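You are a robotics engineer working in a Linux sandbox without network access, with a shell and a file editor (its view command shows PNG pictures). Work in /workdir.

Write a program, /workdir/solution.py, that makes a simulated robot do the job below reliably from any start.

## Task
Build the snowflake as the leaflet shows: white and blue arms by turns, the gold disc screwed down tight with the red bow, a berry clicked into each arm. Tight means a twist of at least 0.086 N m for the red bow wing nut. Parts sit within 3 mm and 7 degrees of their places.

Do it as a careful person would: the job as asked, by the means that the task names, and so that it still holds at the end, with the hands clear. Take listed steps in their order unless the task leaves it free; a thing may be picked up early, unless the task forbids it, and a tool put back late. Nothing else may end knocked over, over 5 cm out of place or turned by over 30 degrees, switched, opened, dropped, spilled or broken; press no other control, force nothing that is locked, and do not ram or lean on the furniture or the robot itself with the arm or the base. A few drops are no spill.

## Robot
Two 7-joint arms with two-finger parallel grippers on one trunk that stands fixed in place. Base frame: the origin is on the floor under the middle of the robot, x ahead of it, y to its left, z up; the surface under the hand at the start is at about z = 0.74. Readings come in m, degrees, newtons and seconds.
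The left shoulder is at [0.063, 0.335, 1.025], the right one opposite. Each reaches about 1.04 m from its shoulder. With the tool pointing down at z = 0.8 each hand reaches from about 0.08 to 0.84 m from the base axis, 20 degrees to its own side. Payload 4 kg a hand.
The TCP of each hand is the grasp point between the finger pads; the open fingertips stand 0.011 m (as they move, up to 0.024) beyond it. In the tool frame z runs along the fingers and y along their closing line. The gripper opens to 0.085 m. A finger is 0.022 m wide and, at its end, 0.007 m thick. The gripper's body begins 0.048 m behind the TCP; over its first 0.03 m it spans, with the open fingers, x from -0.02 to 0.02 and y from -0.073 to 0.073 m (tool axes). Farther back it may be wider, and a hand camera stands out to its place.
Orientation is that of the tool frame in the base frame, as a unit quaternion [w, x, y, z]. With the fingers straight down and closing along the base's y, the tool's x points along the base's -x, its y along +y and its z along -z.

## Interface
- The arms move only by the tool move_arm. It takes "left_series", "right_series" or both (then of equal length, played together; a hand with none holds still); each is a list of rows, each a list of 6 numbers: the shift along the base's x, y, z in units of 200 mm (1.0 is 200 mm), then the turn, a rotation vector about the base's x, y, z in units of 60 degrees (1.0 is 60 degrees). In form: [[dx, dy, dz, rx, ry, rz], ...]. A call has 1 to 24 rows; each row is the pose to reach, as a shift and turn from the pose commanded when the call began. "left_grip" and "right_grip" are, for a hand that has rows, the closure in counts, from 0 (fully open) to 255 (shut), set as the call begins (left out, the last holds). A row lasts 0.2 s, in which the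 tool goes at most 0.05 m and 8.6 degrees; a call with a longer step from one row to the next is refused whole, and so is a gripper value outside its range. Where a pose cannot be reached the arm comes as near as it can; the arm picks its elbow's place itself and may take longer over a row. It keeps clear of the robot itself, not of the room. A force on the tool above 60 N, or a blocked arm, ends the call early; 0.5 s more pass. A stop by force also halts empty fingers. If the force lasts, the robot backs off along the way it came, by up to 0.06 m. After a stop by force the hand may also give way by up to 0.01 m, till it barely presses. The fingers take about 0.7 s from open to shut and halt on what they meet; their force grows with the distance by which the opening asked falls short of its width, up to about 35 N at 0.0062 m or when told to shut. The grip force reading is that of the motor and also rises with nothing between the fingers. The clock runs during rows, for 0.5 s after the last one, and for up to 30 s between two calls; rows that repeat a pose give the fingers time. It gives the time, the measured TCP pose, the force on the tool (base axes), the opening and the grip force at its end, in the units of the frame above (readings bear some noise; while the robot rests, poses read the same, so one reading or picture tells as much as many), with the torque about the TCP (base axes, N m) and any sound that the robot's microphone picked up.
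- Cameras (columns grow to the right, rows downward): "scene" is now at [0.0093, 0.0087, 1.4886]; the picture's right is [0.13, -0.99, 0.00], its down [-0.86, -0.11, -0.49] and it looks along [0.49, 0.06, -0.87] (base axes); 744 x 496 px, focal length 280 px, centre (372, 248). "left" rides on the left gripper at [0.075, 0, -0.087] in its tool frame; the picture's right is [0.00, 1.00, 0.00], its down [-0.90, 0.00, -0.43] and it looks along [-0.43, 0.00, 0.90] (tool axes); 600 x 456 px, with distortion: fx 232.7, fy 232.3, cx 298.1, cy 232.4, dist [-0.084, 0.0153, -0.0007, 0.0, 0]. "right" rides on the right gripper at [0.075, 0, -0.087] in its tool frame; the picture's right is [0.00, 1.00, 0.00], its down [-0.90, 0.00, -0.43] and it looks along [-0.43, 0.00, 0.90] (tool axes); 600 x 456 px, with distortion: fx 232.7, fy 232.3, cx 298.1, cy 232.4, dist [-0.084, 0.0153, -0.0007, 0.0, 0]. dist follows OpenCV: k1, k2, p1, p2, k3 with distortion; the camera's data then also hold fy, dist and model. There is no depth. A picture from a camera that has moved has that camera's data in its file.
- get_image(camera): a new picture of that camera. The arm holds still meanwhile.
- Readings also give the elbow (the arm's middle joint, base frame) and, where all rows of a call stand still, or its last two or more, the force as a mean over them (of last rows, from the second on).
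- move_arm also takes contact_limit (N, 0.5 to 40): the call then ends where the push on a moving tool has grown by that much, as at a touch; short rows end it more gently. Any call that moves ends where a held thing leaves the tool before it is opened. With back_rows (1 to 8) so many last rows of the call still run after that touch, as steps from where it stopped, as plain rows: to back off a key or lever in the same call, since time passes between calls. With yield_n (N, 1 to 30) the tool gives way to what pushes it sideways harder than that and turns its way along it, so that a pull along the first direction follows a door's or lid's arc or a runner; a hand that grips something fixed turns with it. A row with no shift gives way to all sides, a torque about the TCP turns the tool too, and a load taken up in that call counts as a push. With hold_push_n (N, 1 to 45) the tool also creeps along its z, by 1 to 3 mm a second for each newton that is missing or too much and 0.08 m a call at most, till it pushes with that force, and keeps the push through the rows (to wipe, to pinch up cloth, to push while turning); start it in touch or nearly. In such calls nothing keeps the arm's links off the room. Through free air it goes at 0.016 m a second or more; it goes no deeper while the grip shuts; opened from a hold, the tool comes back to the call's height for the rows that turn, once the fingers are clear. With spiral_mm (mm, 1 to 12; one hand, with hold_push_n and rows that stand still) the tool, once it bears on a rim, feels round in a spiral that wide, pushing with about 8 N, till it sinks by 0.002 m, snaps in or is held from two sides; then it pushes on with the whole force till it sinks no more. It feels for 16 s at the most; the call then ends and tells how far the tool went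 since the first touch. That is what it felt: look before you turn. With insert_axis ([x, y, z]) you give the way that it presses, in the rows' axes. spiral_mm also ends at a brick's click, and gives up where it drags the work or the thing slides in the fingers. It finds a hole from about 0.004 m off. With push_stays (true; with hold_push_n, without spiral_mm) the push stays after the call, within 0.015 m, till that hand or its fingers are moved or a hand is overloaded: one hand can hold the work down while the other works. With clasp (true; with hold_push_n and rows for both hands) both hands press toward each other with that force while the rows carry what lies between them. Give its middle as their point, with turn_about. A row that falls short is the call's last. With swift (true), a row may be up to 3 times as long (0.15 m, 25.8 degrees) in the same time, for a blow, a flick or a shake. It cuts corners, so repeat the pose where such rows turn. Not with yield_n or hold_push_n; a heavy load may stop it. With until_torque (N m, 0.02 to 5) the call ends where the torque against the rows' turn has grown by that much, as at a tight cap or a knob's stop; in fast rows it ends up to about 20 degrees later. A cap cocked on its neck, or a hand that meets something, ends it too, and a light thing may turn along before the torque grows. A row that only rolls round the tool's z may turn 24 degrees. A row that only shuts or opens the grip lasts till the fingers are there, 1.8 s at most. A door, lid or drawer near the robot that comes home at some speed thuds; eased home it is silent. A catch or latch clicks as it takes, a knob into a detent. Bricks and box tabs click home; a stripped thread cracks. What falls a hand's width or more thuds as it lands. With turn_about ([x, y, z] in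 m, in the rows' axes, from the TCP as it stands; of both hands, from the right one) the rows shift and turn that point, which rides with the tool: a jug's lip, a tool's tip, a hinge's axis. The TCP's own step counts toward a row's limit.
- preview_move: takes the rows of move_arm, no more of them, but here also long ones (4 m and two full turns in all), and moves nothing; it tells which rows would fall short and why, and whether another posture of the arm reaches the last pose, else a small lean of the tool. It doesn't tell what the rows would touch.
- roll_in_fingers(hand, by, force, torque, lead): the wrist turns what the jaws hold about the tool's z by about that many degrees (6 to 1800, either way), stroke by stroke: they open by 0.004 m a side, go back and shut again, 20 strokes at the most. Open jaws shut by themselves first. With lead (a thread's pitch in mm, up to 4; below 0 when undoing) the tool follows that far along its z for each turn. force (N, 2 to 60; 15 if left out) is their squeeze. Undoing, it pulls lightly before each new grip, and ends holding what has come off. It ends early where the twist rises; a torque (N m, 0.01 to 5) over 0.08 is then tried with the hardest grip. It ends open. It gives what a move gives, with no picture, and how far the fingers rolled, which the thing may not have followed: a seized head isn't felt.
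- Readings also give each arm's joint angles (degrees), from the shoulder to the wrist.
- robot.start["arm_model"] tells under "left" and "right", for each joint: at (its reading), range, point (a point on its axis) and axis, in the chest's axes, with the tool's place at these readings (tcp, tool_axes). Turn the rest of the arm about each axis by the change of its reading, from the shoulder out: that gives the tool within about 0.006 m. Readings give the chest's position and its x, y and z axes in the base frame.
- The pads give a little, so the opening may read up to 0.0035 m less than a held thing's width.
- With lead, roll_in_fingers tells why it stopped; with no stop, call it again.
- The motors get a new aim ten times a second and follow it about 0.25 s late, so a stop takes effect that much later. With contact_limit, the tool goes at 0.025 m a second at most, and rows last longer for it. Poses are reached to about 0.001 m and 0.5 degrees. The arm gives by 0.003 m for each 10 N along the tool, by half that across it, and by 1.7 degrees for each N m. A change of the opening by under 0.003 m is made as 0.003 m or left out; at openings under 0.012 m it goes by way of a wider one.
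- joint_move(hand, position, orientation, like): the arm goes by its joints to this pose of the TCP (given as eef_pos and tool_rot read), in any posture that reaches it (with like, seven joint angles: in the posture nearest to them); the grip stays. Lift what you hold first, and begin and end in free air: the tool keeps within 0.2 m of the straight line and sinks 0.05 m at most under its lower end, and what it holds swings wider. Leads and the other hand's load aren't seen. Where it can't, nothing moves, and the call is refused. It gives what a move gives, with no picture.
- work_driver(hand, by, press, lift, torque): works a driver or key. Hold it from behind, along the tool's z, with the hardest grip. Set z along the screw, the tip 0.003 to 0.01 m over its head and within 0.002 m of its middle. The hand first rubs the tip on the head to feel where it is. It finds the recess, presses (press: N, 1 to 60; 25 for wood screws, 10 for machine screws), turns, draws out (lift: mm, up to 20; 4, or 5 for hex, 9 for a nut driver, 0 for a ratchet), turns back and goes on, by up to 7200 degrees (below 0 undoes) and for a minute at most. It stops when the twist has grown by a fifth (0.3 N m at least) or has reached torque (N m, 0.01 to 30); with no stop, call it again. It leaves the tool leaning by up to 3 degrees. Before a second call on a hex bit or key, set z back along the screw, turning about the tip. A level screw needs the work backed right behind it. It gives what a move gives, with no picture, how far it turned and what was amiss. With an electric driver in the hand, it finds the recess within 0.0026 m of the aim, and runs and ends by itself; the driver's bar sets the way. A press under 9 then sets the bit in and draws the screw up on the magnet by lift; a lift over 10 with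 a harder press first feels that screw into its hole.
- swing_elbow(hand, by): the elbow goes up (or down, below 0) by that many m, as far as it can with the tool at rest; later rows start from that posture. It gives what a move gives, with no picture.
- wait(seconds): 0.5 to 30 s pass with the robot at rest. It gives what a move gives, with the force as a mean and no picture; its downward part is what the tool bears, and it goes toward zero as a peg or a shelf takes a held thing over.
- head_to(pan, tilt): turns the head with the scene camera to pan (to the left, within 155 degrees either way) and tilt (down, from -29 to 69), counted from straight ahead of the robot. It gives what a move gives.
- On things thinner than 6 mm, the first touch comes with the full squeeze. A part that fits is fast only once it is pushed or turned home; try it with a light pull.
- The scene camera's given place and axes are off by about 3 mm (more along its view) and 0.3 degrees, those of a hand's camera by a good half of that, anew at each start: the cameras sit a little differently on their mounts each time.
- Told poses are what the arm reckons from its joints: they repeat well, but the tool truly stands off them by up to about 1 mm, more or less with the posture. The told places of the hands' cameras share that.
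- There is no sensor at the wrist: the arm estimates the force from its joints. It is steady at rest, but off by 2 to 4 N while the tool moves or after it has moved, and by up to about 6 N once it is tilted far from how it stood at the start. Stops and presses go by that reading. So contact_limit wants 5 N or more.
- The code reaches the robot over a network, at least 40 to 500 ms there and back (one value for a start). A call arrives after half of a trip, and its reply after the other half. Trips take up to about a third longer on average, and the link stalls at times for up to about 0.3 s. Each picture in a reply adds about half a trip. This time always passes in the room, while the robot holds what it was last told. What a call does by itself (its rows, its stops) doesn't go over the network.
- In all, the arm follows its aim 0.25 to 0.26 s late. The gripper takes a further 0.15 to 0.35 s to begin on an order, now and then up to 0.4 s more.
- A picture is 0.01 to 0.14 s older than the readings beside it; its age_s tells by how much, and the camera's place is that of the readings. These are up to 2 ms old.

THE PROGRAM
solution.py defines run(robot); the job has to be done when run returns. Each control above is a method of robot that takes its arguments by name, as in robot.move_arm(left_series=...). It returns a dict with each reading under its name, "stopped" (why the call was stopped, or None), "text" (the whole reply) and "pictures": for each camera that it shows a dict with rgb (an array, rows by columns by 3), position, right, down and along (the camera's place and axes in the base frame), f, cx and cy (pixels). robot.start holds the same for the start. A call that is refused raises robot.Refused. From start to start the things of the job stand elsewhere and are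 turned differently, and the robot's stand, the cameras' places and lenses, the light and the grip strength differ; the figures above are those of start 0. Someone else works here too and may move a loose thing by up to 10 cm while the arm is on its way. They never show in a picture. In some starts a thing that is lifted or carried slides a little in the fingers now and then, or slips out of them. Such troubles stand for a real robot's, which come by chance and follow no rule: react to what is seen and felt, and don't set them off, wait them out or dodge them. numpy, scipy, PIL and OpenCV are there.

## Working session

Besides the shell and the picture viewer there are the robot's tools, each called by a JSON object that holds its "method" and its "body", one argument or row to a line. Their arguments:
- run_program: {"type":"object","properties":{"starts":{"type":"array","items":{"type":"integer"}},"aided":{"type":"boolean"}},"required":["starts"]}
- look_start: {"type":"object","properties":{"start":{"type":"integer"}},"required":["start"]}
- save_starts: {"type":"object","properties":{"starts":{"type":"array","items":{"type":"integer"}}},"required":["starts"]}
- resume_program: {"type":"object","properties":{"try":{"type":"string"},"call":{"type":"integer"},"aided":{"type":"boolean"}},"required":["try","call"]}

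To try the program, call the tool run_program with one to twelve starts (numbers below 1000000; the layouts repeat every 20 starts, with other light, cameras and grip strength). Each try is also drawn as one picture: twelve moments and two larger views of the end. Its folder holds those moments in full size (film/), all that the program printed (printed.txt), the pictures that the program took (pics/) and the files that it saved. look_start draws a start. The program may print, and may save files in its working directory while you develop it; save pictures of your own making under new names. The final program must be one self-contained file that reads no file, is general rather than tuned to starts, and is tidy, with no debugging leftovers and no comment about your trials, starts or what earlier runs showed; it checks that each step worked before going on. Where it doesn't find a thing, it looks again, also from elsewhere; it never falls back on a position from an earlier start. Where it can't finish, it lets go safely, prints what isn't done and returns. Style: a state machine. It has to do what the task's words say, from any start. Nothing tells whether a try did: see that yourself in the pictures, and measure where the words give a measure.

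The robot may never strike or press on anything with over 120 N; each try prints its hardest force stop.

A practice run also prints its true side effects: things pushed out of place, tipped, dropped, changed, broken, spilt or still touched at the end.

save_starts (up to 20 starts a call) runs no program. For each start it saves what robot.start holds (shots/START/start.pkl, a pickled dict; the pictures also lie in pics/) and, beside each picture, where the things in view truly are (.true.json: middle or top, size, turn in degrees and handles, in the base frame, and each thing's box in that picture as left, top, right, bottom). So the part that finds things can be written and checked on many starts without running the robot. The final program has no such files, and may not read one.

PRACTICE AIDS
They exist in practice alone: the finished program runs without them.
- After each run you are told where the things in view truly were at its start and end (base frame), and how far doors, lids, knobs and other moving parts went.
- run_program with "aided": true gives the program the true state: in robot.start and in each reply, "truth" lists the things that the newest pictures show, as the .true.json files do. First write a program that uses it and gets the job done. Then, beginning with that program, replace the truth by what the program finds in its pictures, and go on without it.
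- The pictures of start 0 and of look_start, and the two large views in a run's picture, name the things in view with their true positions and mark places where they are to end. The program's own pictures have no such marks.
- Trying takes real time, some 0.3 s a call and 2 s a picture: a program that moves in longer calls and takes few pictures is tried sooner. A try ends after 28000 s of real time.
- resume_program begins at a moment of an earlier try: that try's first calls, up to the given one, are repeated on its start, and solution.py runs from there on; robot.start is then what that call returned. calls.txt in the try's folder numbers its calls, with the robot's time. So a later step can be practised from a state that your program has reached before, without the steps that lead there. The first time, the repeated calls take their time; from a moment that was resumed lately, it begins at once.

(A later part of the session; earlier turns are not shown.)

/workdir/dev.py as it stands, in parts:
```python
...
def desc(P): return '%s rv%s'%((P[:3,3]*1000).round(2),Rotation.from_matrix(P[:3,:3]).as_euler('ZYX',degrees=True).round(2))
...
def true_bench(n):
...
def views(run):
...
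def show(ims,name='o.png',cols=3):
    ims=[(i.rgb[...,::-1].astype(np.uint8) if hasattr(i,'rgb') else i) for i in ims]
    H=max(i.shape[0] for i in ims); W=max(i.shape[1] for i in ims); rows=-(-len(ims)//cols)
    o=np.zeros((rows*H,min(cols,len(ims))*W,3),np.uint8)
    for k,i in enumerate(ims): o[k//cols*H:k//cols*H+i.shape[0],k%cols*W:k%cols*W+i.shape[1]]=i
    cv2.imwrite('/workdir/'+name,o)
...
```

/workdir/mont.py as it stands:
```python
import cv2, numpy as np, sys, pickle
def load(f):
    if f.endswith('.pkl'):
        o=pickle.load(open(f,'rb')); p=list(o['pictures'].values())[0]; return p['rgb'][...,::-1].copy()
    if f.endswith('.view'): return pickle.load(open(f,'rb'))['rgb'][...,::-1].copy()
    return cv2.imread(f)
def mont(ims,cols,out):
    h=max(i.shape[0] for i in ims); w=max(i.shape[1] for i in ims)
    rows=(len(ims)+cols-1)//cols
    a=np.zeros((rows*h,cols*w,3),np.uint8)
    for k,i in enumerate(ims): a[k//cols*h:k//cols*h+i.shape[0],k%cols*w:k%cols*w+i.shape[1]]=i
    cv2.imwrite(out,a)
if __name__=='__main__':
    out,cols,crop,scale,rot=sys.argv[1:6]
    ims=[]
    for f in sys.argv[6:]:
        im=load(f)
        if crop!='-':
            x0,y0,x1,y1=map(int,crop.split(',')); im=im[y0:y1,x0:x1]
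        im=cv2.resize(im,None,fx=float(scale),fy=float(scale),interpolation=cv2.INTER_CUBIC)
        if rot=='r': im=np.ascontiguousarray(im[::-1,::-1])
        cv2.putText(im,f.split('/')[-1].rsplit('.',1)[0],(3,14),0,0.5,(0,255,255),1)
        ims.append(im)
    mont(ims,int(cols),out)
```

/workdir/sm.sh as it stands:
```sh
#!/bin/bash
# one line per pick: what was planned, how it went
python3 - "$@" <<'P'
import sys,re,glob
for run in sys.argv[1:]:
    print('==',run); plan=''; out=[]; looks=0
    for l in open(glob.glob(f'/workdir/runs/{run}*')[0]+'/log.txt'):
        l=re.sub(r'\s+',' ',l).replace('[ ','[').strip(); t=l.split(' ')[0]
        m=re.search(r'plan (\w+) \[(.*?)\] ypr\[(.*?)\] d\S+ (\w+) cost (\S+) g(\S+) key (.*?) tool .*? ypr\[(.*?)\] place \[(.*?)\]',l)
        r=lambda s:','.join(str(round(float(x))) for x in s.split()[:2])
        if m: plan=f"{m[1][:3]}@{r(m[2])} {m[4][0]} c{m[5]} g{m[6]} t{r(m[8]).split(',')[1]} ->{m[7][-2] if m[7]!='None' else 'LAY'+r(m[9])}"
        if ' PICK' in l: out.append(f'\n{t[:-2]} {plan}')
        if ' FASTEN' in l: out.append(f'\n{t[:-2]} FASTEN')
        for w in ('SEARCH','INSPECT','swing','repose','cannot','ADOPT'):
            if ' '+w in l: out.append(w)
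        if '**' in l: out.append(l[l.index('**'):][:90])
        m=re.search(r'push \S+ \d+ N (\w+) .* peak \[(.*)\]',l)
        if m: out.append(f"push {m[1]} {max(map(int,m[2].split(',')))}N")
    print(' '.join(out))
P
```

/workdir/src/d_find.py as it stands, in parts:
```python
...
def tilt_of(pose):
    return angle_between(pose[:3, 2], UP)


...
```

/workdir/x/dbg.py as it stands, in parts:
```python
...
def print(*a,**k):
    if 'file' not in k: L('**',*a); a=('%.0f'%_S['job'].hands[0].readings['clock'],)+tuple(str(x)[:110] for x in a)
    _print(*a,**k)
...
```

```bash
cd /workdir; ./sm.sh 033_start100 | tail -30; grep -n "" runs/033_start100/log.txt | tail -70 | cut -c1-220
```

```text
== 033_start100
cannot swing 
104 whi@358,166 r c1.5 g0.0 t0 ->0 
158 whi@310,-198 l c0.8 g0.0 t0 ->2 
195 blu@344,-114 l c1.5 g1.0 t0 ->LAY358,-164 
231 whi@360,386 l c4.3 g2.2 t0 ->4 SEARCH 
294 blu@356,-164 l c0.3 g0.0 t0 ->1 
340 blu@357,236 r c0.4 g0.0 t0 ->3 
384 ber@421,-80 r c1.1 g0.0 t0 ->LAY427,166 ** choose: there is no way to take the blue arm ** choose: there is no way to take the blue arm ** choose: there is no way to take the blue arm ** choose: there is no way to take the blue arm ** choose: there is no way to take the blue arm ** choose: there is no way to take the blue arm ** choose: there is no way to take the blue arm ** choose: there is no way to take the blue arm ** choose: there is no way to take the blue arm ** choose: there is no way to take the blue arm ** choose: there is no way to take the blue arm ** choose: there is no way to take the blue arm ** choose: there is no way to take the blue arm ** choose: there is no way to take the blue arm ** choose: there is no way to take the blue arm ** choose: there is no way to take the blue arm ** choose: there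 is no way to take the blue arm ** choose: there is no way to take the blue arm ** choose: there is no way to take the blue arm ** choose: there is no way to take the blue arm ** choose: there is no way to take the blue arm ** choose: there is no way to take the blue arm ** choose: there is no way to take the blue arm ** choose: there is no way to take the blue arm ** choose: there is no way to take the blue arm ** choose: there is no way to take the blue arm ** choose: there is no way to take the blue arm ** choose: there is no way to take the blue arm ** choose: there is no way to take the blue arm ** choose: there is no way to take the blue arm ** choose: there is no way to take the blue arm ** choose: there is no way to take the blue arm ** choose: there is no way to take the blue arm ** choose: there is no way to take the blue arm ** choose: there is no way to take the blue arm ** choose: there is no way to take the blue arm ** choose: there is no way to take the blue arm ** choose: there is no way to take the blue arm ** choose: there is no way to take the blue arm ** choose: there is no way to take the blue arm ** Not done: 1 x blue arm not built in; 1 x gold disc not built in; 1 x red bow not built 
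688:1979.9    flew right [ 318.  -329.2  824.8] ypr[-68.7   0.3 179.8] [  9.  19.  11. 138.  -9.  24. -58.]
689:1979.9   look 169 call 521 right [ 317.7 -328.7  825.1] ypr[-68.6   0.3 179.9] gap 0.0853
690:1979.9    saw blu[318, -331, 767]t0 dis[478, -189, 749]t0 bow[500, -264, 749]t1 missing []
691:1985.1    flew right [ 317.8 -329.5  825. ] ypr[-13.9   0.3 179.8] [ -5.  19.  -6. 138.   5.  24. -19.]
692:1985.1   look 170 call 524 right [ 317.4 -329.1  825.1] ypr[-13.8   0.3 179.8] gap 0.0853
693:1985.1    revised blue [ 318.4 -330.3  766.3] ypr[-83.1   0.4   0.1] t0 m 0.98 [0.98 0.91]
694:1985.1 ** choose: there is no way to take the blue arm
695:1985.1 RECOVER call 524 cpu 1256
696:1987.2   look 171 call 526 right [ 317.7 -329.2  835.2] ypr[-13.9   0.3 179.8] gap 0.0853
697:1987.2    saw blu[319, -331, 767]t0 dis[478, -189, 749]t0 missing []
698:1987.2 CHOOSE call 526 cpu 1257
699:1987.2   plan none
700:2022.2    flew right [ 319.2 -330.5  824.4] ypr[  71.2   -0.2 -180. ] [-23.  22. -29. 137.  24.  25.  45.]
701:2022.2   look 172 call 529 right [ 319.  -330.6  824.4] ypr[ 71.1  -0.1 179.9] gap 0.0853
702:2022.2    saw blu[319, -330, 767]t0 bow[501, -264, 749]t0 missing []
703:2027.6    flew right [ 319.5 -330.5  825.3] ypr[ 16.3   0.  179.9] [-10.  19. -13. 138.  11.  24.   5.]
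704:2027.6   look 173 call 532 right [ 318.8 -330.4  825.2] ypr[ 16.4  -0.  179.9] gap 0.0853
705:2027.6    revised blue [ 318.5 -330.2  766.3] ypr[-83.1   0.1   0.2] t0 m 0.98 [0.98 0.97]
706:2027.6 ** choose: there is no way to take the blue arm
707:2027.6 RECOVER call 532 cpu 1289
708:2029.6   look 174 call 534 right [ 318.8 -330.4  834.8] ypr[ 16.3  -0.  179.9] gap 0.0853
709:2029.6    saw blu[319, -330, 767]t0 missing []
710:2029.6 CHOOSE call 534 cpu 1290
711:2029.6   plan none
712:2066.2    flew right [ 318.7 -330.1  824.5] ypr[-128.9    0.   179.9] [  22.   20.   28.  139.  -22.   25. -104.]
713:2066.2   look 175 call 537 right [ 318.6 -330.1  824.6] ypr[-128.8    0.   179.9] gap 0.0853
714:2066.2    saw blu[318, -331, 767]t0 missing []
715:2071.4    flew right [ 318.9 -330.5  824.3] ypr[ -74.    -0.2 -179.7] [  8.  19.  11. 139.  -8.  23. -65.]
716:2071.4   look 176 call 540 right [ 318.6 -330.2  824.5] ypr[ -74.    -0.2 -179.7] gap 0.0853
717:2071.4    revised blue [ 318.2 -330.5  766.1] ypr[-82.9   0.3  -0.1] t0 m 1.00 [1. 1.]
718:2071.4 ** choose: there is no way to take the blue arm
719:2071.4 RECOVER call 540 cpu 1329
720:2073.4   look 177 call 542 right [ 318.1 -330.3  835.1] ypr[ -74.    -0.2 -179.7] gap 0.0853
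721:2073.4    saw blu[318, -331, 767]t0 dis[478, -189, 749]t0 bow[500, -264, 749]t0 missing []
722:2073.4 CHOOSE call 542 cpu 1330
723:2073.4   plan none
724:2112.4    flew right [ 318.1 -331.   825.2] ypr[131.1   0.2 179.8] [-35.  25. -44. 137.  38.  29.  91.]
725:2112.4   look 178 call 546 right [ 318.2 -331.   825. ] ypr[131.1   0.2 179.8] gap 0.0853
726:2112.4    saw blu[318, -330, 767]t0 dis[478, -189, 749]t0 bow[500, -263, 749]t0 missing []
727:2117.9    flew right [ 318.5 -331.   825.3] ypr[  76.    0. -180.] [-23.  22. -28. 137.  24.  26.  51.]
728:2117.9   look 179 call 549 right [ 318.4 -331.2  825.2] ypr[ 76.1  -0.  180. ] gap 0.0853
729:2117.9    revised blue [ 318.4 -330.4  765.4] ypr[-83.   -0.3   0.1] t0 m 0.94 [0.93 1.  ]
730:2117.9 ** choose: there is no way to take the blue arm
731:2117.9 RECOVER call 549 cpu 1362
732:2120.2   look 180 call 551 right [ 317.8 -331.2  834.9] ypr[ 76.1   0.  179.9] gap 0.0853
733:2120.2    saw blu[318, -330, 767]t0 bow[501, -263, 749]t0 missing []
734:2120.2 CHOOSE call 551 cpu 1363
735:2120.2   plan none
736:2154.8    flew right [ 318.1 -329.6  825. ] ypr[  1.1   0.  179.8] [ -6.  19.  -7. 138.   6.  23.  -6.]
737:2154.8   look 181 call 554 right [ 318.  -329.3  824.8] ypr[  1.1   0.  179.8] gap 0.0853
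738:2154.8    saw blu[319, -330, 767]t0 missing []
739:2159.9    flew right [ 318.4 -329.1  825. ] ypr[ 56.3   0.  179.5] [-20.  21. -25. 138.  22.  24.  33.]
740:2159.9   look 182 call 557 right [ 318.2 -329.2  825.1] ypr[ 56.4  -0.  179.5] gap 0.0853
741:2159.9    revised blue [ 318.6 -330.2  766.3] ypr[-83.    0.1   0.2] t0 m 0.94 [0.94 1.  ]
742:2159.9 ** choose: there is no way to take the blue arm
743:2159.9 RECOVER call 557 cpu 1395
744:2161.9   look 183 call 559 right [ 317.6 -329.2  834.7] ypr[ 56.3  -0.  179.5] gap 0.0853
745:2161.9    saw blu[319, -330, 767]t0 missing []
746:2161.9 CHOOSE call 559 cpu 1396
747:2161.9   plan none
748:2196.3    flew right [ 318.1 -330.1  824.7] ypr[ -68.8    0.3 -179.6] [  7.  18.  10. 139.  -8.  23. -59.]
749:2196.3   look 184 call 562 right [ 318.2 -329.9  825. ] ypr[ -68.7    0.2 -179.6] gap 0.0853
750:2196.3    saw blu[319, -331, 767]t0 dis[478, -189, 749]t0 bow[500, -264, 749]t0 missing []
751:2201.6    flew right [ 318.4 -329.7  825.1] ypr[ -13.4    0.2 -179.7] [ -5.  19.  -6. 138.   4.  23. -17.]
752:2201.6   look 185 call 565 right [ 318.1 -329.3  825.1] ypr[ -13.4    0.  -179.7] gap 0.0853
753:2201.6    revised blue [ 318.5 -330.3  766. ] ypr[-83.2   0.5  -0.1] t0 m 0.98 [0.98 0.94]
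754:2201.6 ** choose: there is no way to take the blue arm
755:2201.6 FINISH call 565 cpu 1425
756:2205.9    flew right [ 359.7 -450.8  999.8] ypr[  -0.    -0.2 -179.7] [-26.   5.  -3. 110.  -0.  65.  22.]
757:2205.9 ** Not done: 1 x blue arm not built in; 1 x gold disc not built in; 1 x red bow not built in; 6 x berry not built in.
```

```bash
cd /workdir; cat > x/t24.py <<'EOF'
import sys; sys.path.insert(0,'/workdir')
from dev import *
B=true_bench(100)
for t in B.loose: print(t.kind, desc(t.pose), round(tilt_of(t.pose)))
print(desc(B.hub))
EOF
./py x/t24.py; grep -n "" runs/033_start100/log.txt | sed -n '195,290p' | cut -c1-230
```

```text
white [361.08 386.26 758.  ] rv[-173.    0.    0.] 0
blue [357.9 235.  767. ] rv[0. 0. 0.] 0
white [357.9 165.  767. ] rv[0. 0. 0.] 0
blue [ 344.86 -114.24  767.  ] rv[-57.   0.   0.] 0
white [ 356.9 -235.   767. ] rv[0. 0. 0.] 0
blue [ 317.74 -330.92  767.  ] rv[-83.   0.   0.] 0
disc [ 480. -190.  749.] rv[0. 0. 0.] 0
berry [463.62 370.56 747.67] rv[-94.  73.   0.] 73
berry [500.05 270.64 757.  ] rv[-110.   90.    0.] 90
berry [584.62 323.89 747.67] rv[32. 73.  0.] 73
berry [474.81 -48.42 757.  ] rv[102.  90.   0.] 90
berry [421.21 -81.32 757.  ] rv[-24.  90.   0.] 90
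berry [478.  175.  770.7] rv[0. 0. 0.] 0
bow [ 501. -264.  749.] rv[73.  0.  0.] 0
[378.   0. 766.] rv[0. 0. 0.]
195: 314.1   look 47 call 172 left [411.6  60.5 793.5] ypr[-119.8    0.3  180. ] gap 0.0443
196: 314.1    held [-0.8  0.3  6.7] ypr[-179.8    0.2 -180. ] m 0.98 [0.98 1.  ]
197: 314.1    seat ('arm', 1) [411.7  61.2 767. ] ypr[60.  0.  0.] m 1.00 seen 0.59
198: 316.6    sink 19.5 of 19.5 [1.1 1.  1.6] None 
199: 318.3    grip 57.0 -> 57.1 0.1
200: 320.0   look 48 call 176 left [411.5  59.9 823.9] ypr[-119.8    0.3  180. ] gap 0.0571
201: 320.0    seat ('arm', 1) [411.8  60.9 767. ] ypr[59.9  0.   0. ] m 1.00 seen 0.66
202: 320.0    sight ('arm', 1) [-0.6  0.2 -0.4] ypr[ 0.2 -0.3 -0. ] m 0.85 seen 1.00
203: 320.0 CHOOSE call 176 cpu 34
204: 320.0   plan blue [356.9 236.2 766.9] ypr[0.  0.2 0.1] d0.23 right cost 2.8 g0.0 key ('arm', 3) tool [357.  236.2 772.9] ypr[-180.    -0.2  179.9] place [306.7   0.4 767. ] ypr[179.9   0.    0. ]
205: 320.0 APPROACH call 176 cpu 35
206: 326.8    flew left [ 359.8  449.9 1000.2] ypr[  0.    0.2 180. ] [ 38.   9.  69. 111.  -9.  66.  34.]
207: 335.5    flew right [357.1 235.6 822.6] ypr[179.9  -0.5 179.7] [ 46.  63. -42.  56.  38.  72.  98.]
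208: 335.5   look 49 call 182 right [357.1 235.9 822.8] ypr[179.9  -0.3 179.6] gap 0.0567
209: 335.5    saw blu[357, 236, 767]t0 missing []
210: 340.8    flew right [356.9 235.6 822.8] ypr[ 125.    -0.4 -179.8] [ 50.  60. -32.  56.  29.  70.  47.]
211: 340.8   look 50 call 185 right [356.5 235.5 823. ] ypr[ 124.9   -0.4 -179.9] gap 0.0567
212: 340.8    revised blue [357.  236.1 767. ] ypr[ 0.2 -0.1  0.2] t0 m 0.99 [0.99 1.  ]
213: 340.8   plan blue [357.  236.1 767. ] ypr[ 0.2 -0.1  0.2] d0.16 right cost 0.4 g0.0 key ('arm', 3) tool [357.  236.1 773. ] ypr[-179.8    0.1  179.8] place [306.7   0.4 767. ] ypr[179.9   0.    0. ]
214: 340.8 PICK call 185 cpu 36
215: 345.5    flew right [357.6 235.6 800.4] ypr[-179.9    0.   179.9] [ 47.  64. -41.  57.  39.  70.  98.]
216: 348.0    sink 27.9 of 28.0 [-0.4  0.1  0.9] None 
217: 348.0   look 51 call 189 right [357.  236.2 773.1] ypr[-179.9    0.   179.9] gap 0.0567
218: 350.3    grip 48.0 -> 48.1 0.8
219: 351.6    grip 45.0 -> 44.3 1.2
220: 353.3   look 52 call 193 right [357.3 235.9 822.9] ypr[-179.9    0.   179.9] gap 0.0443
221: 353.3    held [0.1 0.  5.7] ypr[-179.9    0.4 -179.7] m 0.98 [0.98 0.94]
222: 353.3 PLACE call 193 cpu 36
223: 361.8    flew right [306.7  -0.1 801.9] ypr[  -0.    -0.2 -179.9] [ 54.  34.   1. 112.  -1.  33. -52.]
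224: 361.8   look 53 call 197 right [306.3   0.  802.1] ypr[   0.1   -0.2 -179.8] gap 0.0443
225: 361.8    held [-0.1 -0.   5.9] ypr[-179.9    0.6 -179.8] m 0.96 [0.95 1.  ]
226: 361.8    seat ('arm', 3) [307.8   0.7 767. ] ypr[-179.8    0.     0. ] m 1.00 seen 0.95
227: 363.7   look 54 call 199 right [307.9   0.7 792.7] ypr[   0.    -0.2 -179.8] gap 0.0443
228: 363.7    held [ 0.1 -0.   5.7] ypr[-179.9    0.3 -179.7] m 0.94 [0.95 0.88]
229: 363.7    seat ('arm', 3) [308.1   1.1 767. ] ypr[-179.9    0.     0. ] m 1.00 seen 0.98
230: 366.3    sink 18.6 of 19.5 [0.1 1.3 1.1] None 
231: 367.8    grip 57.0 -> 57.1 0.1
232: 369.5   look 55 call 203 right [308.    1.2 823.3] ypr[   0.1   -0.4 -179.6] gap 0.0571
233: 369.5    seat ('arm', 3) [308.   1. 767.] ypr[-179.9    0.     0. ] m 1.00 seen 1.00
234: 369.5    sight ('arm', 3) [0.  0.1 0.1] ypr[-0.2  0.1 -0.2] m 0.90 seen 1.00
235: 369.5 CHOOSE call 203 cpu 36
236: 369.5   plan berry [419.6 -79.7 756.6] ypr[-85.2  89.8 -61.1] d0.23 right cost 1.7 g0.0 key None tool [422.3 -80.9 776.6] ypr[155.9   0.  180. ] place [426.6 165.7 757.1] ypr[-60.  71.  -0.]
237: 369.5 APPROACH call 203 cpu 38
238: 378.4    flew right [422.3 -80.5 826.5] ypr[155.6  -0.  179.8] [  7.  42. -42. 104.  37.  48.  88.]
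239: 378.4   look 56 call 206 right [422.3 -80.8 826.8] ypr[155.6   0.  179.8] gap 0.0239
240: 378.4    saw ber[421, -80, 757]t91 ber[466, -49, 768]t0 missing []
241: 384.3    flew right [422.3 -80.6 826.3] ypr[ 100.7   -0.2 -179.9] [ 16.  38. -28. 105.  24.  44.  44.]
242: 384.3   look 57 call 209 right [422.4 -80.9 826.4] ypr[ 100.8   -0.2 -180. ] gap 0.0239
243: 384.3    revised berry [421.4 -80.3 756.2] ypr[153.9  89.3 177.7] t91 m 1.00 [1. 1.]
244: 384.3   plan berry [421.4 -80.3 756.2] ypr[153.9  89.3 177.7] d0.18 right cost 1.1 g0.0 key None tool [424.2 -81.5 776.2] ypr[156.2   0.  180. ] place [426.6 165.7 757.1] ypr[-60.  71.  -0.]
245: 384.3 PICK call 209 cpu 75
246: 418.7    flew right [424.2 -81.5 803.8] ypr[156.3  -0.1 179.9] [  8.  44. -41. 105.  39.  46.  87.]
247: 421.3    sink 28.0 of 28.0 [-1.8 -0.7  0.9] None 
248: 421.3   look 58 call 213 right [423.9 -82.2 776. ] ypr[156.3  -0.  179.8] gap 0.0239
249: 424.5    grip 12.0 -> 15.5 20.7
250: 424.5   look 59 call 216 right [424.3 -80.9 776.5] ypr[ 156.3    0.2 -179.8] gap 0.0155
251: 424.5    held [ 3.4  0.1 19.9] ypr[ 26.6 -88.8 -27.1] m 0.77 [0.49 1.  ]
252: 426.9   look 60 call 218 right [423.7 -80.8 826.6] ypr[ 156.3    0.2 -179.8] gap 0.0155
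253: 426.9    held [ 3.6  0.2 20.1] ypr[ 52.8 -88.5 -53.9] m 0.87 [0.83 0.91]
254: 426.9 PLACE call 218 cpu 76
255: 431.3    flew right [424.6 168.6 802.5] ypr[ 118.9   19.7 -179.2] [ 54.  66. -22.  46.  35.  85.  45.]
256: 431.3   look 61 call 221 right [424.5 167.9 802. ] ypr[ 119.    19.8 -179.1] gap 0.0155
257: 431.3    held [ 3.6  0.2 20.1] ypr[ 52.8 -88.5 -53.9] m 0.85 [0.89 0.82]
258: 435.9    sink 25.6 of 27.7 [-0.5 -1.2  5.3] None 
259: 438.9    grip 24.0 -> 23.1 0.0
260: 440.6   look 62 call 227 right [425.2 168.8 826.8] ypr[ 119.    19.7 -179.1] gap 0.0231
261: 440.6    saw ber[500, 272, 757]t91 ber[428, 166, 757]t74 ber[478, 176, 770]t0 missing []
262: 440.6 CHOOSE call 227 cpu 76
263: 440.6   plan none
264: 477.4    flew right [ 316.3 -328.4  824.7] ypr[   1.4    0.1 -180. ] [ -2.  19.  -3. 138.   2.  23.  -2.]
265: 477.4   look 63 call 230 right [ 315.8 -328.5  824.6] ypr[  1.4   0.1 180. ] gap 0.0853
266: 477.4    saw blu[319, -331, 767]t0 missing []
267: 482.5    flew right [ 316.4 -328.3  824.9] ypr[ 56.5   0.1 179.9] [-15.  20. -19. 138.  16.  24.  39.]
268: 482.5   look 64 call 233 right [ 316.  -328.3  825. ] ypr[ 56.4   0.  179.9] gap 0.0853
269: 482.5    revised blue [ 318.5 -330.5  765.9] ypr[-83.    0.3   0. ] t0 m 0.92 [0.92 0.88]
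270: 482.5 CHOOSE call 233 cpu 107
271: 482.5   plan none
272: 518.7    flew right [ 318.8 -330.5  824.6] ypr[-69.   0. 180.] [ 14.  19.  17. 139. -14.  24. -54.]
273: 518.7   look 65 call 236 right [ 318.3 -330.1  824.8] ypr[ -69.    0. -180.] gap 0.0853
274: 518.7    saw blu[318, -331, 767]t0 dis[478, -189, 749]t0 bow[500, -264, 749]t1 missing []
275: 524.0    flew right [ 318.7 -330.6  825. ] ypr[-14.    0.1 179.9] [  1.  19.   2. 138.  -1.  23. -12.]
276: 524.0   look 66 call 239 right [ 318.  -330.3  825.1] ypr[-14.    0.1 179.9] gap 0.0853
277: 524.0    revised blue [ 318.5 -330.4  766.4] ypr[-83.1   0.3   0.1] t0 m 0.98 [0.98 0.97]
278: 524.0 CHOOSE call 239 cpu 139
279: 524.0   plan none
280: 558.9    flew right [ 319.  -330.6  825. ] ypr[  70.9    0.3 -179.9] [-18.  21. -22. 137.  19.  25.  51.]
281: 558.9   look 67 call 242 right [ 318.5 -330.5  825.1] ypr[  70.9    0.3 -179.9] gap 0.0853
282: 558.9    saw blu[319, -330, 767]t0 bow[501, -263, 749]t0 missing []
283: 564.3    flew right [ 318.6 -330.6  824.7] ypr[  16.1    0.1 -179.8] [ -6.  19.  -7. 138.   5.  23.  11.]
284: 564.3   look 68 call 245 right [ 317.9 -330.5  824.7] ypr[  16.2    0.  -179.8] gap 0.0853
285: 564.3    revised blue [ 318.6 -330.2  766.3] ypr[-83.1   0.2   0.2] t0 m 0.94 [0.94 0.94]
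286: 564.3 ** choose: there is no way to take the blue arm
287: 564.3 RECOVER call 245 cpu 170
288: 566.3   look 69 call 247 right [ 317.6 -330.5  835.4] ypr[  16.2    0.  -179.8] gap 0.0853
289: 566.3    saw blu[319, -330, 767]t0 missing []
290: 566.3 CHOOSE call 247 cpu 170<sys>:0: UserWarning: Gimbal lock detected. Setting third angle to zero since it is not possible to uniquely determine all angles.
```

```bash
cd /workdir; cat src/d_find.py
```

```text
# ---------------------------------------------------------------- finding things

NEAR = 0.24         # a picture from nearer than this shows a part well enough to grip it


def contrast(view, edges, poses, pixels=1.2):
    """For each pose, how clearly the picture falls across these edges, from -1 to 1."""
    poses = np.asarray(poses)
    width = pixels * np.linalg.norm(poses[0, :3, 3] - view.eye) / view.focal[0]
    inner, outer = (sample(view.channel(edges.mix), view.project(
        (edges.points + side * width * edges.outward) @ poses[:, :3, :3].transpose(0, 2, 1)
        + poses[:, None, :3, 3])) for side in (-1, 1))
    return np.mean((inner - outer) / (abs(inner - outer) + 15), axis=1)


class TopView:
    """What a picture shows of one level, as if seen from straight above."""
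    CELL = 2.8 * MM

    def __init__(self, view, level, limits, hidden):
        self.view = view
        x, y = np.meshgrid(np.arange(*limits[:2], self.CELL), np.arange(*limits[2:], self.CELL), indexing="ij")
        points = np.stack([x, y, np.full_like(x, level)], -1)
        pixels = view.project(points)
        shown = view.shows(pixels, hidden) & (unit(points - view.eye)[..., 2] < -0.5)
        left, top, width, height = cv2.boundingRect(shown.astype(np.uint8))
        part = np.s_[top:top + max(height, 8), left:left + max(width, 8)]
        self.points, self.pixels, self.shown = points[part], pixels[part].astype(np.float32), shown[part]

    def covers(self, point):
        return bool(np.any(np.linalg.norm(self.points[self.shown] - point, axis=1) < 5 * MM))

    def spot(self, edges, yaws, least, spacing, most):
        """Where an outline shows best: up to most poses, at least spacing apart, the clearest first."""
        image = cv2.remap(self.view.channel(edges.mix), self.pixels, None, cv2.INTER_LINEAR)
        slope = np.stack(np.gradient(cv2.GaussianBlur(image, (0, 0), 0.8)))
        slope *= self.shown / (np.hypot(*slope) + 4)
        half = int(np.linalg.norm(edges.points[:, :2], axis=1).max() / self.CELL) + 2
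        scores = []
        for yaw in yaws:
            cells = np.round(apply(turn("z", yaw), edges.points)[:, :2] / self.CELL).astype(int) + half
            stencil = np.zeros((2 * half + 1, 2 * half + 1, 2), np.float32)
            np.add.at(stencil, tuple(cells.T), -apply(turn("z", yaw), edges.outward)[:, :2] / len(cells))
            scores.append(sum(cv2.filter2D(slope[k], -1, stencil[..., k], borderType=cv2.BORDER_CONSTANT)
                              for k in (0, 1)))
        score, yaw = np.max(scores, 0), np.array(yaws)[np.argmax(scores, 0)]
        found = []
        while score.max() > least and len(found) < most:
            cell = np.unravel_index(score.argmax(), score.shape)
            found.append(flat(*self.points[cell], yaw[cell]))
            cv2.circle(score, (int(cell[1]), int(cell[0])), int(spacing / self.CELL), 0, -1)
        return found


def find_board(view):
    """The poses of the board and the hub in a wide picture; None if they are not there."""
    level = TABLE_Z + BOARD_THICK
    top = TopView(view, level + HUB_TOP, (0.15, 0.9, -0.5, 0.5), None)
    for guess in top.spot(HUB.fixed_edges[0], range(-28, 32, 4), 0.25, 0.05, 4):
        hub = fit([view], HUB, guess, (8, 8, 0.1, 0.1, 0.1, 5), reaches=(2.5, 1.5))
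        starts = [flat(*hub.pose[:2, 3], level, heading(hub.pose[:3, 0]) + yaw) for yaw in (-5, -2.5, 0, 2.5, 5)]
        board = best_fit([view], BOARD, starts, (5, 5, 0.1, 0.1, 0.1, 3))
        if board.good(0.45, 0.4):
            return board.pose, placed(board.pose, hub.pose[:3, 3])
    return None


def find_leaflet(view, board):
    """The leaflet's pose behind the board; None if it is not there."""
    poses = [board @ flat(x, y, -BOARD_THICK, yaw) for x in np.arange(0.22, 0.45, 0.012)
             for y in np.arange(-0.3, 0.3, 0.012) for yaw in range(-30, 31, 3)]
    scores = contrast(view, LEAFLET.fixed_edges[0], poses, 2.5)
    slack = (15, 15, 8, 0.3, 0.3, 4)
    rough = best_fit([view], LEAFLET, [poses[i] for i in np.argsort(-scores)[:10]], slack).pose
    near = [rough @ shift(x * MM, y * MM) for x in range(-9, 10, 3) for y in range(-9, 10, 3)]
    leaflet = best_fit([view], LEAFLET, near, slack, reaches=(2, 1.5))
    upright = flat(*leaflet.pose[:2, 3], TABLE_Z, heading(leaflet.pose[:3, 0]))
    return upright if leaflet.good(0.55, 0.5) else None


def colour_at(view, points):
    pixels = view.project(points)
    return np.array([np.median(sample(view.rgb[..., k], pixels)) for k in range(3)])


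def lying(position, azimuth, dip=0.0):
    """The pose of a berry whose stem points to that azimuth and dips by that angle."""
    return flat(*position, azimuth + 180) @ turn("y", 90 - dip)


def standing_berry(views, seat, hidden=None):
    """Fits a berry that stands in a hole, at its seat or above it. Only its ball counts for the match."""
    fits = [fit(views, BERRY, shift(*seat + UP * z * MM), (0.5, 0.5, 3, 0.01, 0.01, 0.01), (3, 2, 1.5), hidden)
            for z in (0, 3, 6, 9)]
    return max((replace(berry, match=berry.matches[0]) for berry in fits), key=lambda berry: berry.match)


def tilt_of(pose):
    return angle_between(pose[:3, 2], UP)


@dataclass(eq=False)
class Thing:
    kind: str
    pose: np.ndarray
    distance: float = 0.0       # from the camera that measured it
    troubles: int = 0
    layings: int = 0
    fast: bool = False          # of a built-in bow or berry: it is screwed tight or clicked home

    @property
    def position(self):
        return self.pose[:3, 3]

    @property
    def pieces(self):
        return [apply(self.pose, piece) for piece in SHAPES[self.kind].pieces]

    def same_as(self, other):
        near = 11 * MM if self.kind == "berry" else 22 * MM
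        return self.kind == other.kind and apart(self.position, other.position) < near


class Finder:
    """Finds the loose parts in a picture. With a second one from another side, it is sure of heights and tilts."""
    HEIGHTS = {"white": ARM_THICK, "blue": ARM_THICK, "disc": 0.0}      # of their origins over what they lie on

    def __init__(self, bench, views, hidden):
        self.bench, self.views, self.hidden = bench, views, hidden
        self.view = views[0]

    @cached_property
    def top(self):
        x, y, z = self.bench.board[:3, 3]
        return TopView(self.view, z + 12 * MM, (x - 0.24, x + 0.42, y - 0.68, y + 0.68), self.hidden[0])

    def all(self):
        things = []
        for kind, pose in self.arms() + self.discs() + self.red_things():
            thing = Thing(kind, pose, np.linalg.norm(pose[:3, 3] - self.view.eye))
            if not any(thing.same_as(other) for other in things):
                things.append(thing)
        return things

    def again(self, thing):
        """Fits a thing whose pose is roughly known."""
        yaw = heading(thing.pose[:3, 0])
        if thing.kind == "berry":
            return self.berry(self.view.project(thing.position))
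        if thing.kind == "bow":
            return self.bow(apply(thing.pose, [0, 0, BOW_HEIGHT / 2]), yaw)
        return self.resting(thing.kind, [flat(*thing.position, yaw), thing.pose], self.HEIGHTS[thing.kind])

    def resting(self, kind, guesses, height):
        """Fits a part whose origin is height over one of the levels round about. Near a step it may also lean."""
        pixel, spin_slack = self.view.project(guesses[0][:3, 3]), 0.01 if kind == "disc" else 8.0
        levels = self.bench.levels(guesses[0][:3, 3], 25 * MM if kind == "bow" else 50 * MM)
        starts = [placed(guess, self.view.on_level(pixel, level + height)) for guess in guesses for level in levels]
        options = dict(hidden=self.hidden, reaches=(6, 4, 3, 2, 1.5))
        level = best_fit(self.views, SHAPES[kind], starts[:len(levels)], (5, 5, 0.4, 0.7, 0.7, spin_slack), **options)
        if len(levels) == 1 and len(self.views) == 1:
            return level
        leaning = best_fit(self.views, SHAPES[kind], starts, (5, 5, 4, 10, 10, spin_slack), **options)
        return leaning if leaning.match > level.match + 0.04 else level

    def arms(self):
        found = []
        for kind, shape in ARMS.items():
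            for guess in self.top.spot(shape.fixed_edges[0], range(0, 360, 8), 0.33, 30 * MM, 8):
                red, _, blue = colour_at(self.view, apply(guess, np.outer([-30, -20, -10, 0, 20, 30], [MM, 0, 0])))
                if (blue - red > 0.2 * (blue + red)) == (kind == "blue"):
                    arm = self.resting(kind, [guess], ARM_THICK)
                    if arm.good(0.55, 0.6):
                        found.append((arm.match, kind, arm.pose))
        return [(kind, pose) for match, kind, pose in found if not any(
            better > match and apart(pose[:3, 3], other[:3, 3]) < 22 * MM for better, _, other in found)]

    def discs(self):
        guesses = self.top.spot(circle_edges(DISC_RADIUS, 0, GOLD, 60), [0], 0.4, 50 * MM, 2)
        fits = [self.resting("disc", [guess], 0.0) for guess in guesses]
        return [("disc", disc.pose) for disc in fits if disc.good(0.5, 0.5)][:1]

    def red_things(self):
        view, level = self.view, self.top.points[0, 0, 2]
        red, glare = view.channel(RED), view.channel(PINK)
        mask = (red > 22) & ((red > 0.4 * view.channel(WHITE)) | (glare > 12)) & (self.hidden[0] == 0)
        count, labels = cv2.connectedComponents(mask.astype(np.uint8))
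        found = []
        for label in range(1, count):
            pixels = np.argwhere(labels == label)[:, ::-1]
            middle = view.on_level(pixels.mean(0), level)
            radius = BALL_RADIUS * view.focal[0] / ((middle - view.eye) @ view.axes[:, 2])
            balls = len(pixels) / (np.pi * radius ** 2) * (unit(middle - view.eye) @ view.axes[:, 2])
            if not 0.35 < balls < 7 or not self.top.covers(middle):
                continue
            if balls > 1.6:
                spread = np.cov(np.array([view.on_level(p, level)[:2] for p in pixels[::len(pixels) // 60 + 1]]).T)
                bow = self.bow(middle, heading(np.linalg.eigh(spread)[1][:, 1]))
                if bow.good(0.55, 0.6):
                    found.append(("bow", bow.pose))
                    pixels = pixels[view.shows(pixels, view.cover(Thing("bow", bow.pose).pieces))]
            found += [("berry", berry.pose) for berry in map(self.berry, self.ball_centres(pixels, radius))
                      if berry.good(0.5, 0.5)]
        return found

    def ball_centres(self, pixels, radius):
        """The middles of the round patches of that radius that make up a blob."""
        mask = np.zeros_like(self.hidden[0])
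        mask[pixels[:, 1], pixels[:, 0]] = 1
        depth = cv2.GaussianBlur(cv2.distanceTransform(mask, cv2.DIST_L2, 5), (0, 0), radius / 5)
        centres = []
        while depth.max() > 0.45 * radius:
            centres.append(cv2.minMaxLoc(depth)[3])
            cv2.circle(depth, centres[-1], int(1.6 * radius), 0, -1)
        return centres

    def bow(self, middle, yaw):
        """The bow on its foot, on a side or on its head."""
        fits = []
        for roll, handicap in ((0, 0.0), (90, 0.03), (-90, 0.03), (180, 0.06)):
            pose = flat(*middle, yaw) @ turn("x", roll) @ shift(z=-BOW_HEIGHT / 2)
            bow = self.resting("bow", [pose], pose[2, 3] - middle[2] + BOW_HEIGHT / 2)
            fits.append((bow.match - handicap, bow))
        return max(fits, key=lambda option: option[0])[1]

    def berry(self, pixel):
        """A berry that stands in the rack or in an arm, or lies or stands on one of the levels round about.

        The match that is returned is that of its ball.
        """
        view, bench, fits = self.view, self.bench, []
        options = dict(reaches=(3, 2, 1.5), hidden=self.hidden)
        in_rack = view.on_level(pixel, bench.board[2, 3] + RACK_TOP + BERRY_SEAT)
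        if bench.over_rack(in_rack):
            berry = fit(self.views, BERRY, shift(*in_rack), (3, 3, 0.3, 0.01, 0.01, 0.01), **options)
            fits.append((berry.matches[0] + 0.7, berry))
        for seat in bench.berry_seats().values():
            if apart(view.on_level(pixel, seat[2] + 4 * MM), seat) < 8 * MM:
                berry = standing_berry(self.views, seat, self.hidden)
                fits.append((berry.match + 0.7, berry))
        for level in bench.levels(in_rack, 20 * MM):
            ball = view.on_level(pixel, level + STEM_TIP)
            if level in bench.levels(ball, 1 * MM):
                berry = fit(self.views, BERRY, shift(*ball), (3, 3, 0.4, 0.01, 0.01, 0.01), **options)
                fits.append((berry.matches[0] + 0.5, berry))
            ball = view.on_level(pixel, level + BALL_RADIUS)
            for dip, handicap in ((0, 0.0), (RESTING_DIP, 0.0), (-35, 0.25)) * (level in bench.levels(ball, 3 * MM)):
                poses = [lying(ball, azimuth, dip) for azimuth in range(0, 360, 8)]
                scores = np.mean([contrast(each, BERRY.flanks, poses) for each in self.views], 0)
                berry = fit(self.views, BERRY, poses[scores.argmax()], (3, 3, 0.4, 2, 2, 10), **options)
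                fits.append((sum(berry.matches) + 0.2 * scores.max() - handicap, berry))
        best = max(fits, key=lambda option: option[0], default=(0, Fit(np.eye(4), 0, 0, [0, 0])))[1]
        return replace(best, match=best.matches[0])
```

```bash
cd /workdir; cat > x/t24.py <<'EOF'
import sys; sys.path.insert(0,'/workdir')
from dev import *
V=views('033_start100')
show([V[56],V[57],V[58]])
EOF
./py x/t24.py
```

```text
(no output)
```

View /workdir/o.png

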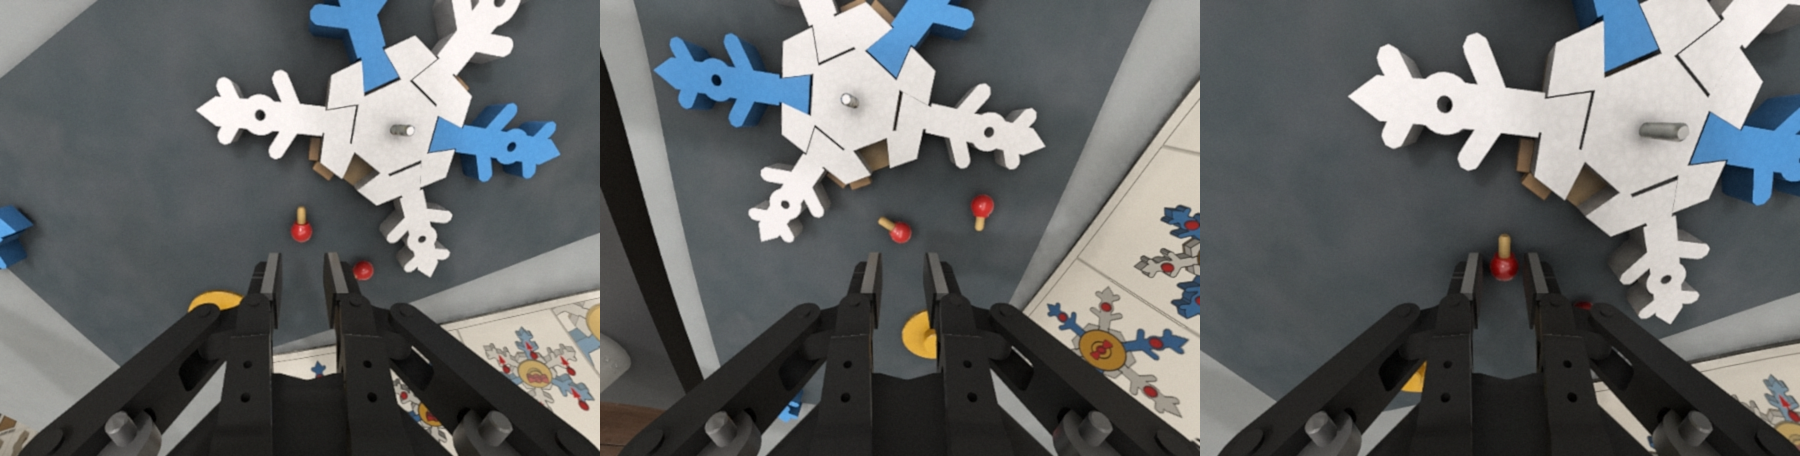

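```bash
cd /workdir; cat x/offs.py; python3 x/offs.py 033 | tail -30; ls runs/033_start99; cat runs/033_start99/*.txt | grep -v "^ *[0-9]" | tail -5 | cut -c1-600
```

```text
import glob,re,sys,numpy as np
np.set_printoptions(precision=1,suppress=True,linewidth=200)
A=[]
for pat in sys.argv[1:]:
  for d in sorted(glob.glob(f'/workdir/runs/{pat}*')):
    first,last,hub={}, {},None; insp=False
    for l in open(d+'/log.txt'):
        l=l.replace('[ ','[')
        m=re.search(r"sight \('arm', (\d)\) \[(.*?)\] ypr\[(.*?)\]",l)
        if 'INSPECT' in l: insp=True
        if m:
            v=[*map(float,m[2].split()),float(m[3].split()[0])]
            (last if insp else first)[int(m[1])]=v
        m=re.search(r"seat \('arm', (\d)\) \[(.*?)\] ypr\[(.*?)\]",l)
        if m:
            h=(float(m[3].split()[0])-60*int(m[1])+180)%360-180
            if insp: hub=h
            else: hub0=h
    if len(last)==6:
        F=np.array([first.get(k,[np.nan]*4) for k in range(6)]); Lt=np.array([last[k] for k in range(6)])
        print(d[-11:],'hub %.1f->%.1f'%(hub0,hub),'y0',F[:,1],'y1',Lt[:,1],'x1',Lt[:,0],'max %.1f'%np.hypot(Lt[:,0],Lt[:,1]).max())
        A.append(np.c_[F,Lt,np.full(6,hub)])
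A=np.vstack(A); print('mean',np.nanmean(A,0),'sd',np.nanstd(A,0))
33_start102 hub -0.2->-0.1 y0 [ 0.9  0.  -0.6  0.5  0.4  0.4] y1 [-1.3 -1.3 -0.5  0.4 -0.2 -0.5] x1 [-0.7 -1.4 -1.7 -0.5 -0.2 -0.7] max 1.9
33_start104 hub 0.2->-0.9 y0 [ 0.1 -0.9 -0.1 -0.2  0.3  0.4] y1 [ 0.  -0.9 -1.5  0.   0.8  1.4] x1 [ 0.5  0.3 -0.5 -1.3 -0.9 -0. ] max 1.6
33_start106 hub -0.1->-0.9 y0 [-0.  -0.7 -0.7  0.2 -0.1  0.5] y1 [ 0.4 -1.2 -0.8  0.6 -0.6 -0.3] x1 [-0.7 -0.9 -0.8 -0.5 -1.2 -0.1] max 1.5
33_start107 hub -0.4->-1.3 y0 [ 0.1 -0.3 -0.5  0.5  0.7 -0. ] y1 [ 0.3  0.5 -0.2  0.7  0.1  0.9] x1 [ 0.3 -0.4 -0.2 -1.6  0.1 -1.1] max 1.7
33_start108 hub -0.4->-1.2 y0 [-0.4  1.2 -0.  -0.6  0.4  0.1] y1 [-0.6 -1.3 -1.1 -1.3  0.2  0.4] x1 [ 0.7  0.2 -1.2 -1.1 -0.1 -0.2] max 1.7
33_start109 hub -0.6->0.1 y0 [-0.1  0.3  0.6  0.8  0.3 -0.2] y1 [-1.6 -0.7  1.   0.   1.1 -0.8] x1 [-0.5 -1.  -1.3 -1.3 -0.4 -0.9] max 1.7
33_start111 hub -0.2->-1.0 y0 [-0.5 -0.1  0.2  0.1  0.7  0.1] y1 [ 1.8  1.  -0.2 -0.1  0.1  2.1] x1 [-0.7  0.   0.2 -0.  -1.5 -0.4] max 2.1
033_start92 hub 0.4->-0.8 y0 [-0.7 -0.1  0.1  0.4 -0.   0.4] y1 [-1.3  0.4 -0.1  1.  -0.7 -0.1] x1 [-0.3  0.4 -0.6 -0.8 -1.3 -0.3] max 1.5
033_start95 hub 0.3->0.5 y0 [-0.2 -0.   0.5 -0.6  0.4  0.1] y1 [-2.3 -1.7  0.3 -0.5 -1.1 -1.1] x1 [-0.3 -0.9 -0.4 -1.3 -0.4  0.3] max 2.3
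033_start96 hub 0.6->0.1 y0 [ 0.1 -0.  -0.7 -0.6  0.2  0.2] y1 [-0.4 -0.1 -0.1 -0.3  0.1  0.7] x1 [ 1.1  0.3 -0.3 -0.2 -0.4 -1. ] max 1.2
033_start99 hub -0.5->-0.4 y0 [ 0.3  0.1 -0.4 -0.5  1.4 -0.2] y1 [-0.8 -0.7  0.2  0.1  0.6 -0.9] x1 [-0.8 -1.2 -0.7 -1.  -0.8 -0.8] max 1.4
mean [ 0.   0.1 -0.1  0.1 -0.5 -0.2  0.5 -0.2 -0.5] sd [0.5 0.5 0.7 0.5 0.6 0.9 0.4 1.1 0.6]
bench.pkl
calls.txt
film
film.png
log.txt
pics
printed.txt
solution.py
views.pkl
cpu 112
```

```bash
cd /workdir; ls runs/033_start95/film; ./py -c "
import cv2
im=cv2.imread('runs/033_start95/film.png'); print(im.shape)
h=im.shape[0]; cv2.imwrite('o.png',im[int(h*0.55):])"
```

```text
00_0s.png
01_33s.png
02_72s.png
03_127s.png
04_183s.png
05_254s.png
06_360s.png
07_498s.png
08_650s.png
09_806s.png
10_948s.png
11_1104s.png
(1000, 1280, 3)
```

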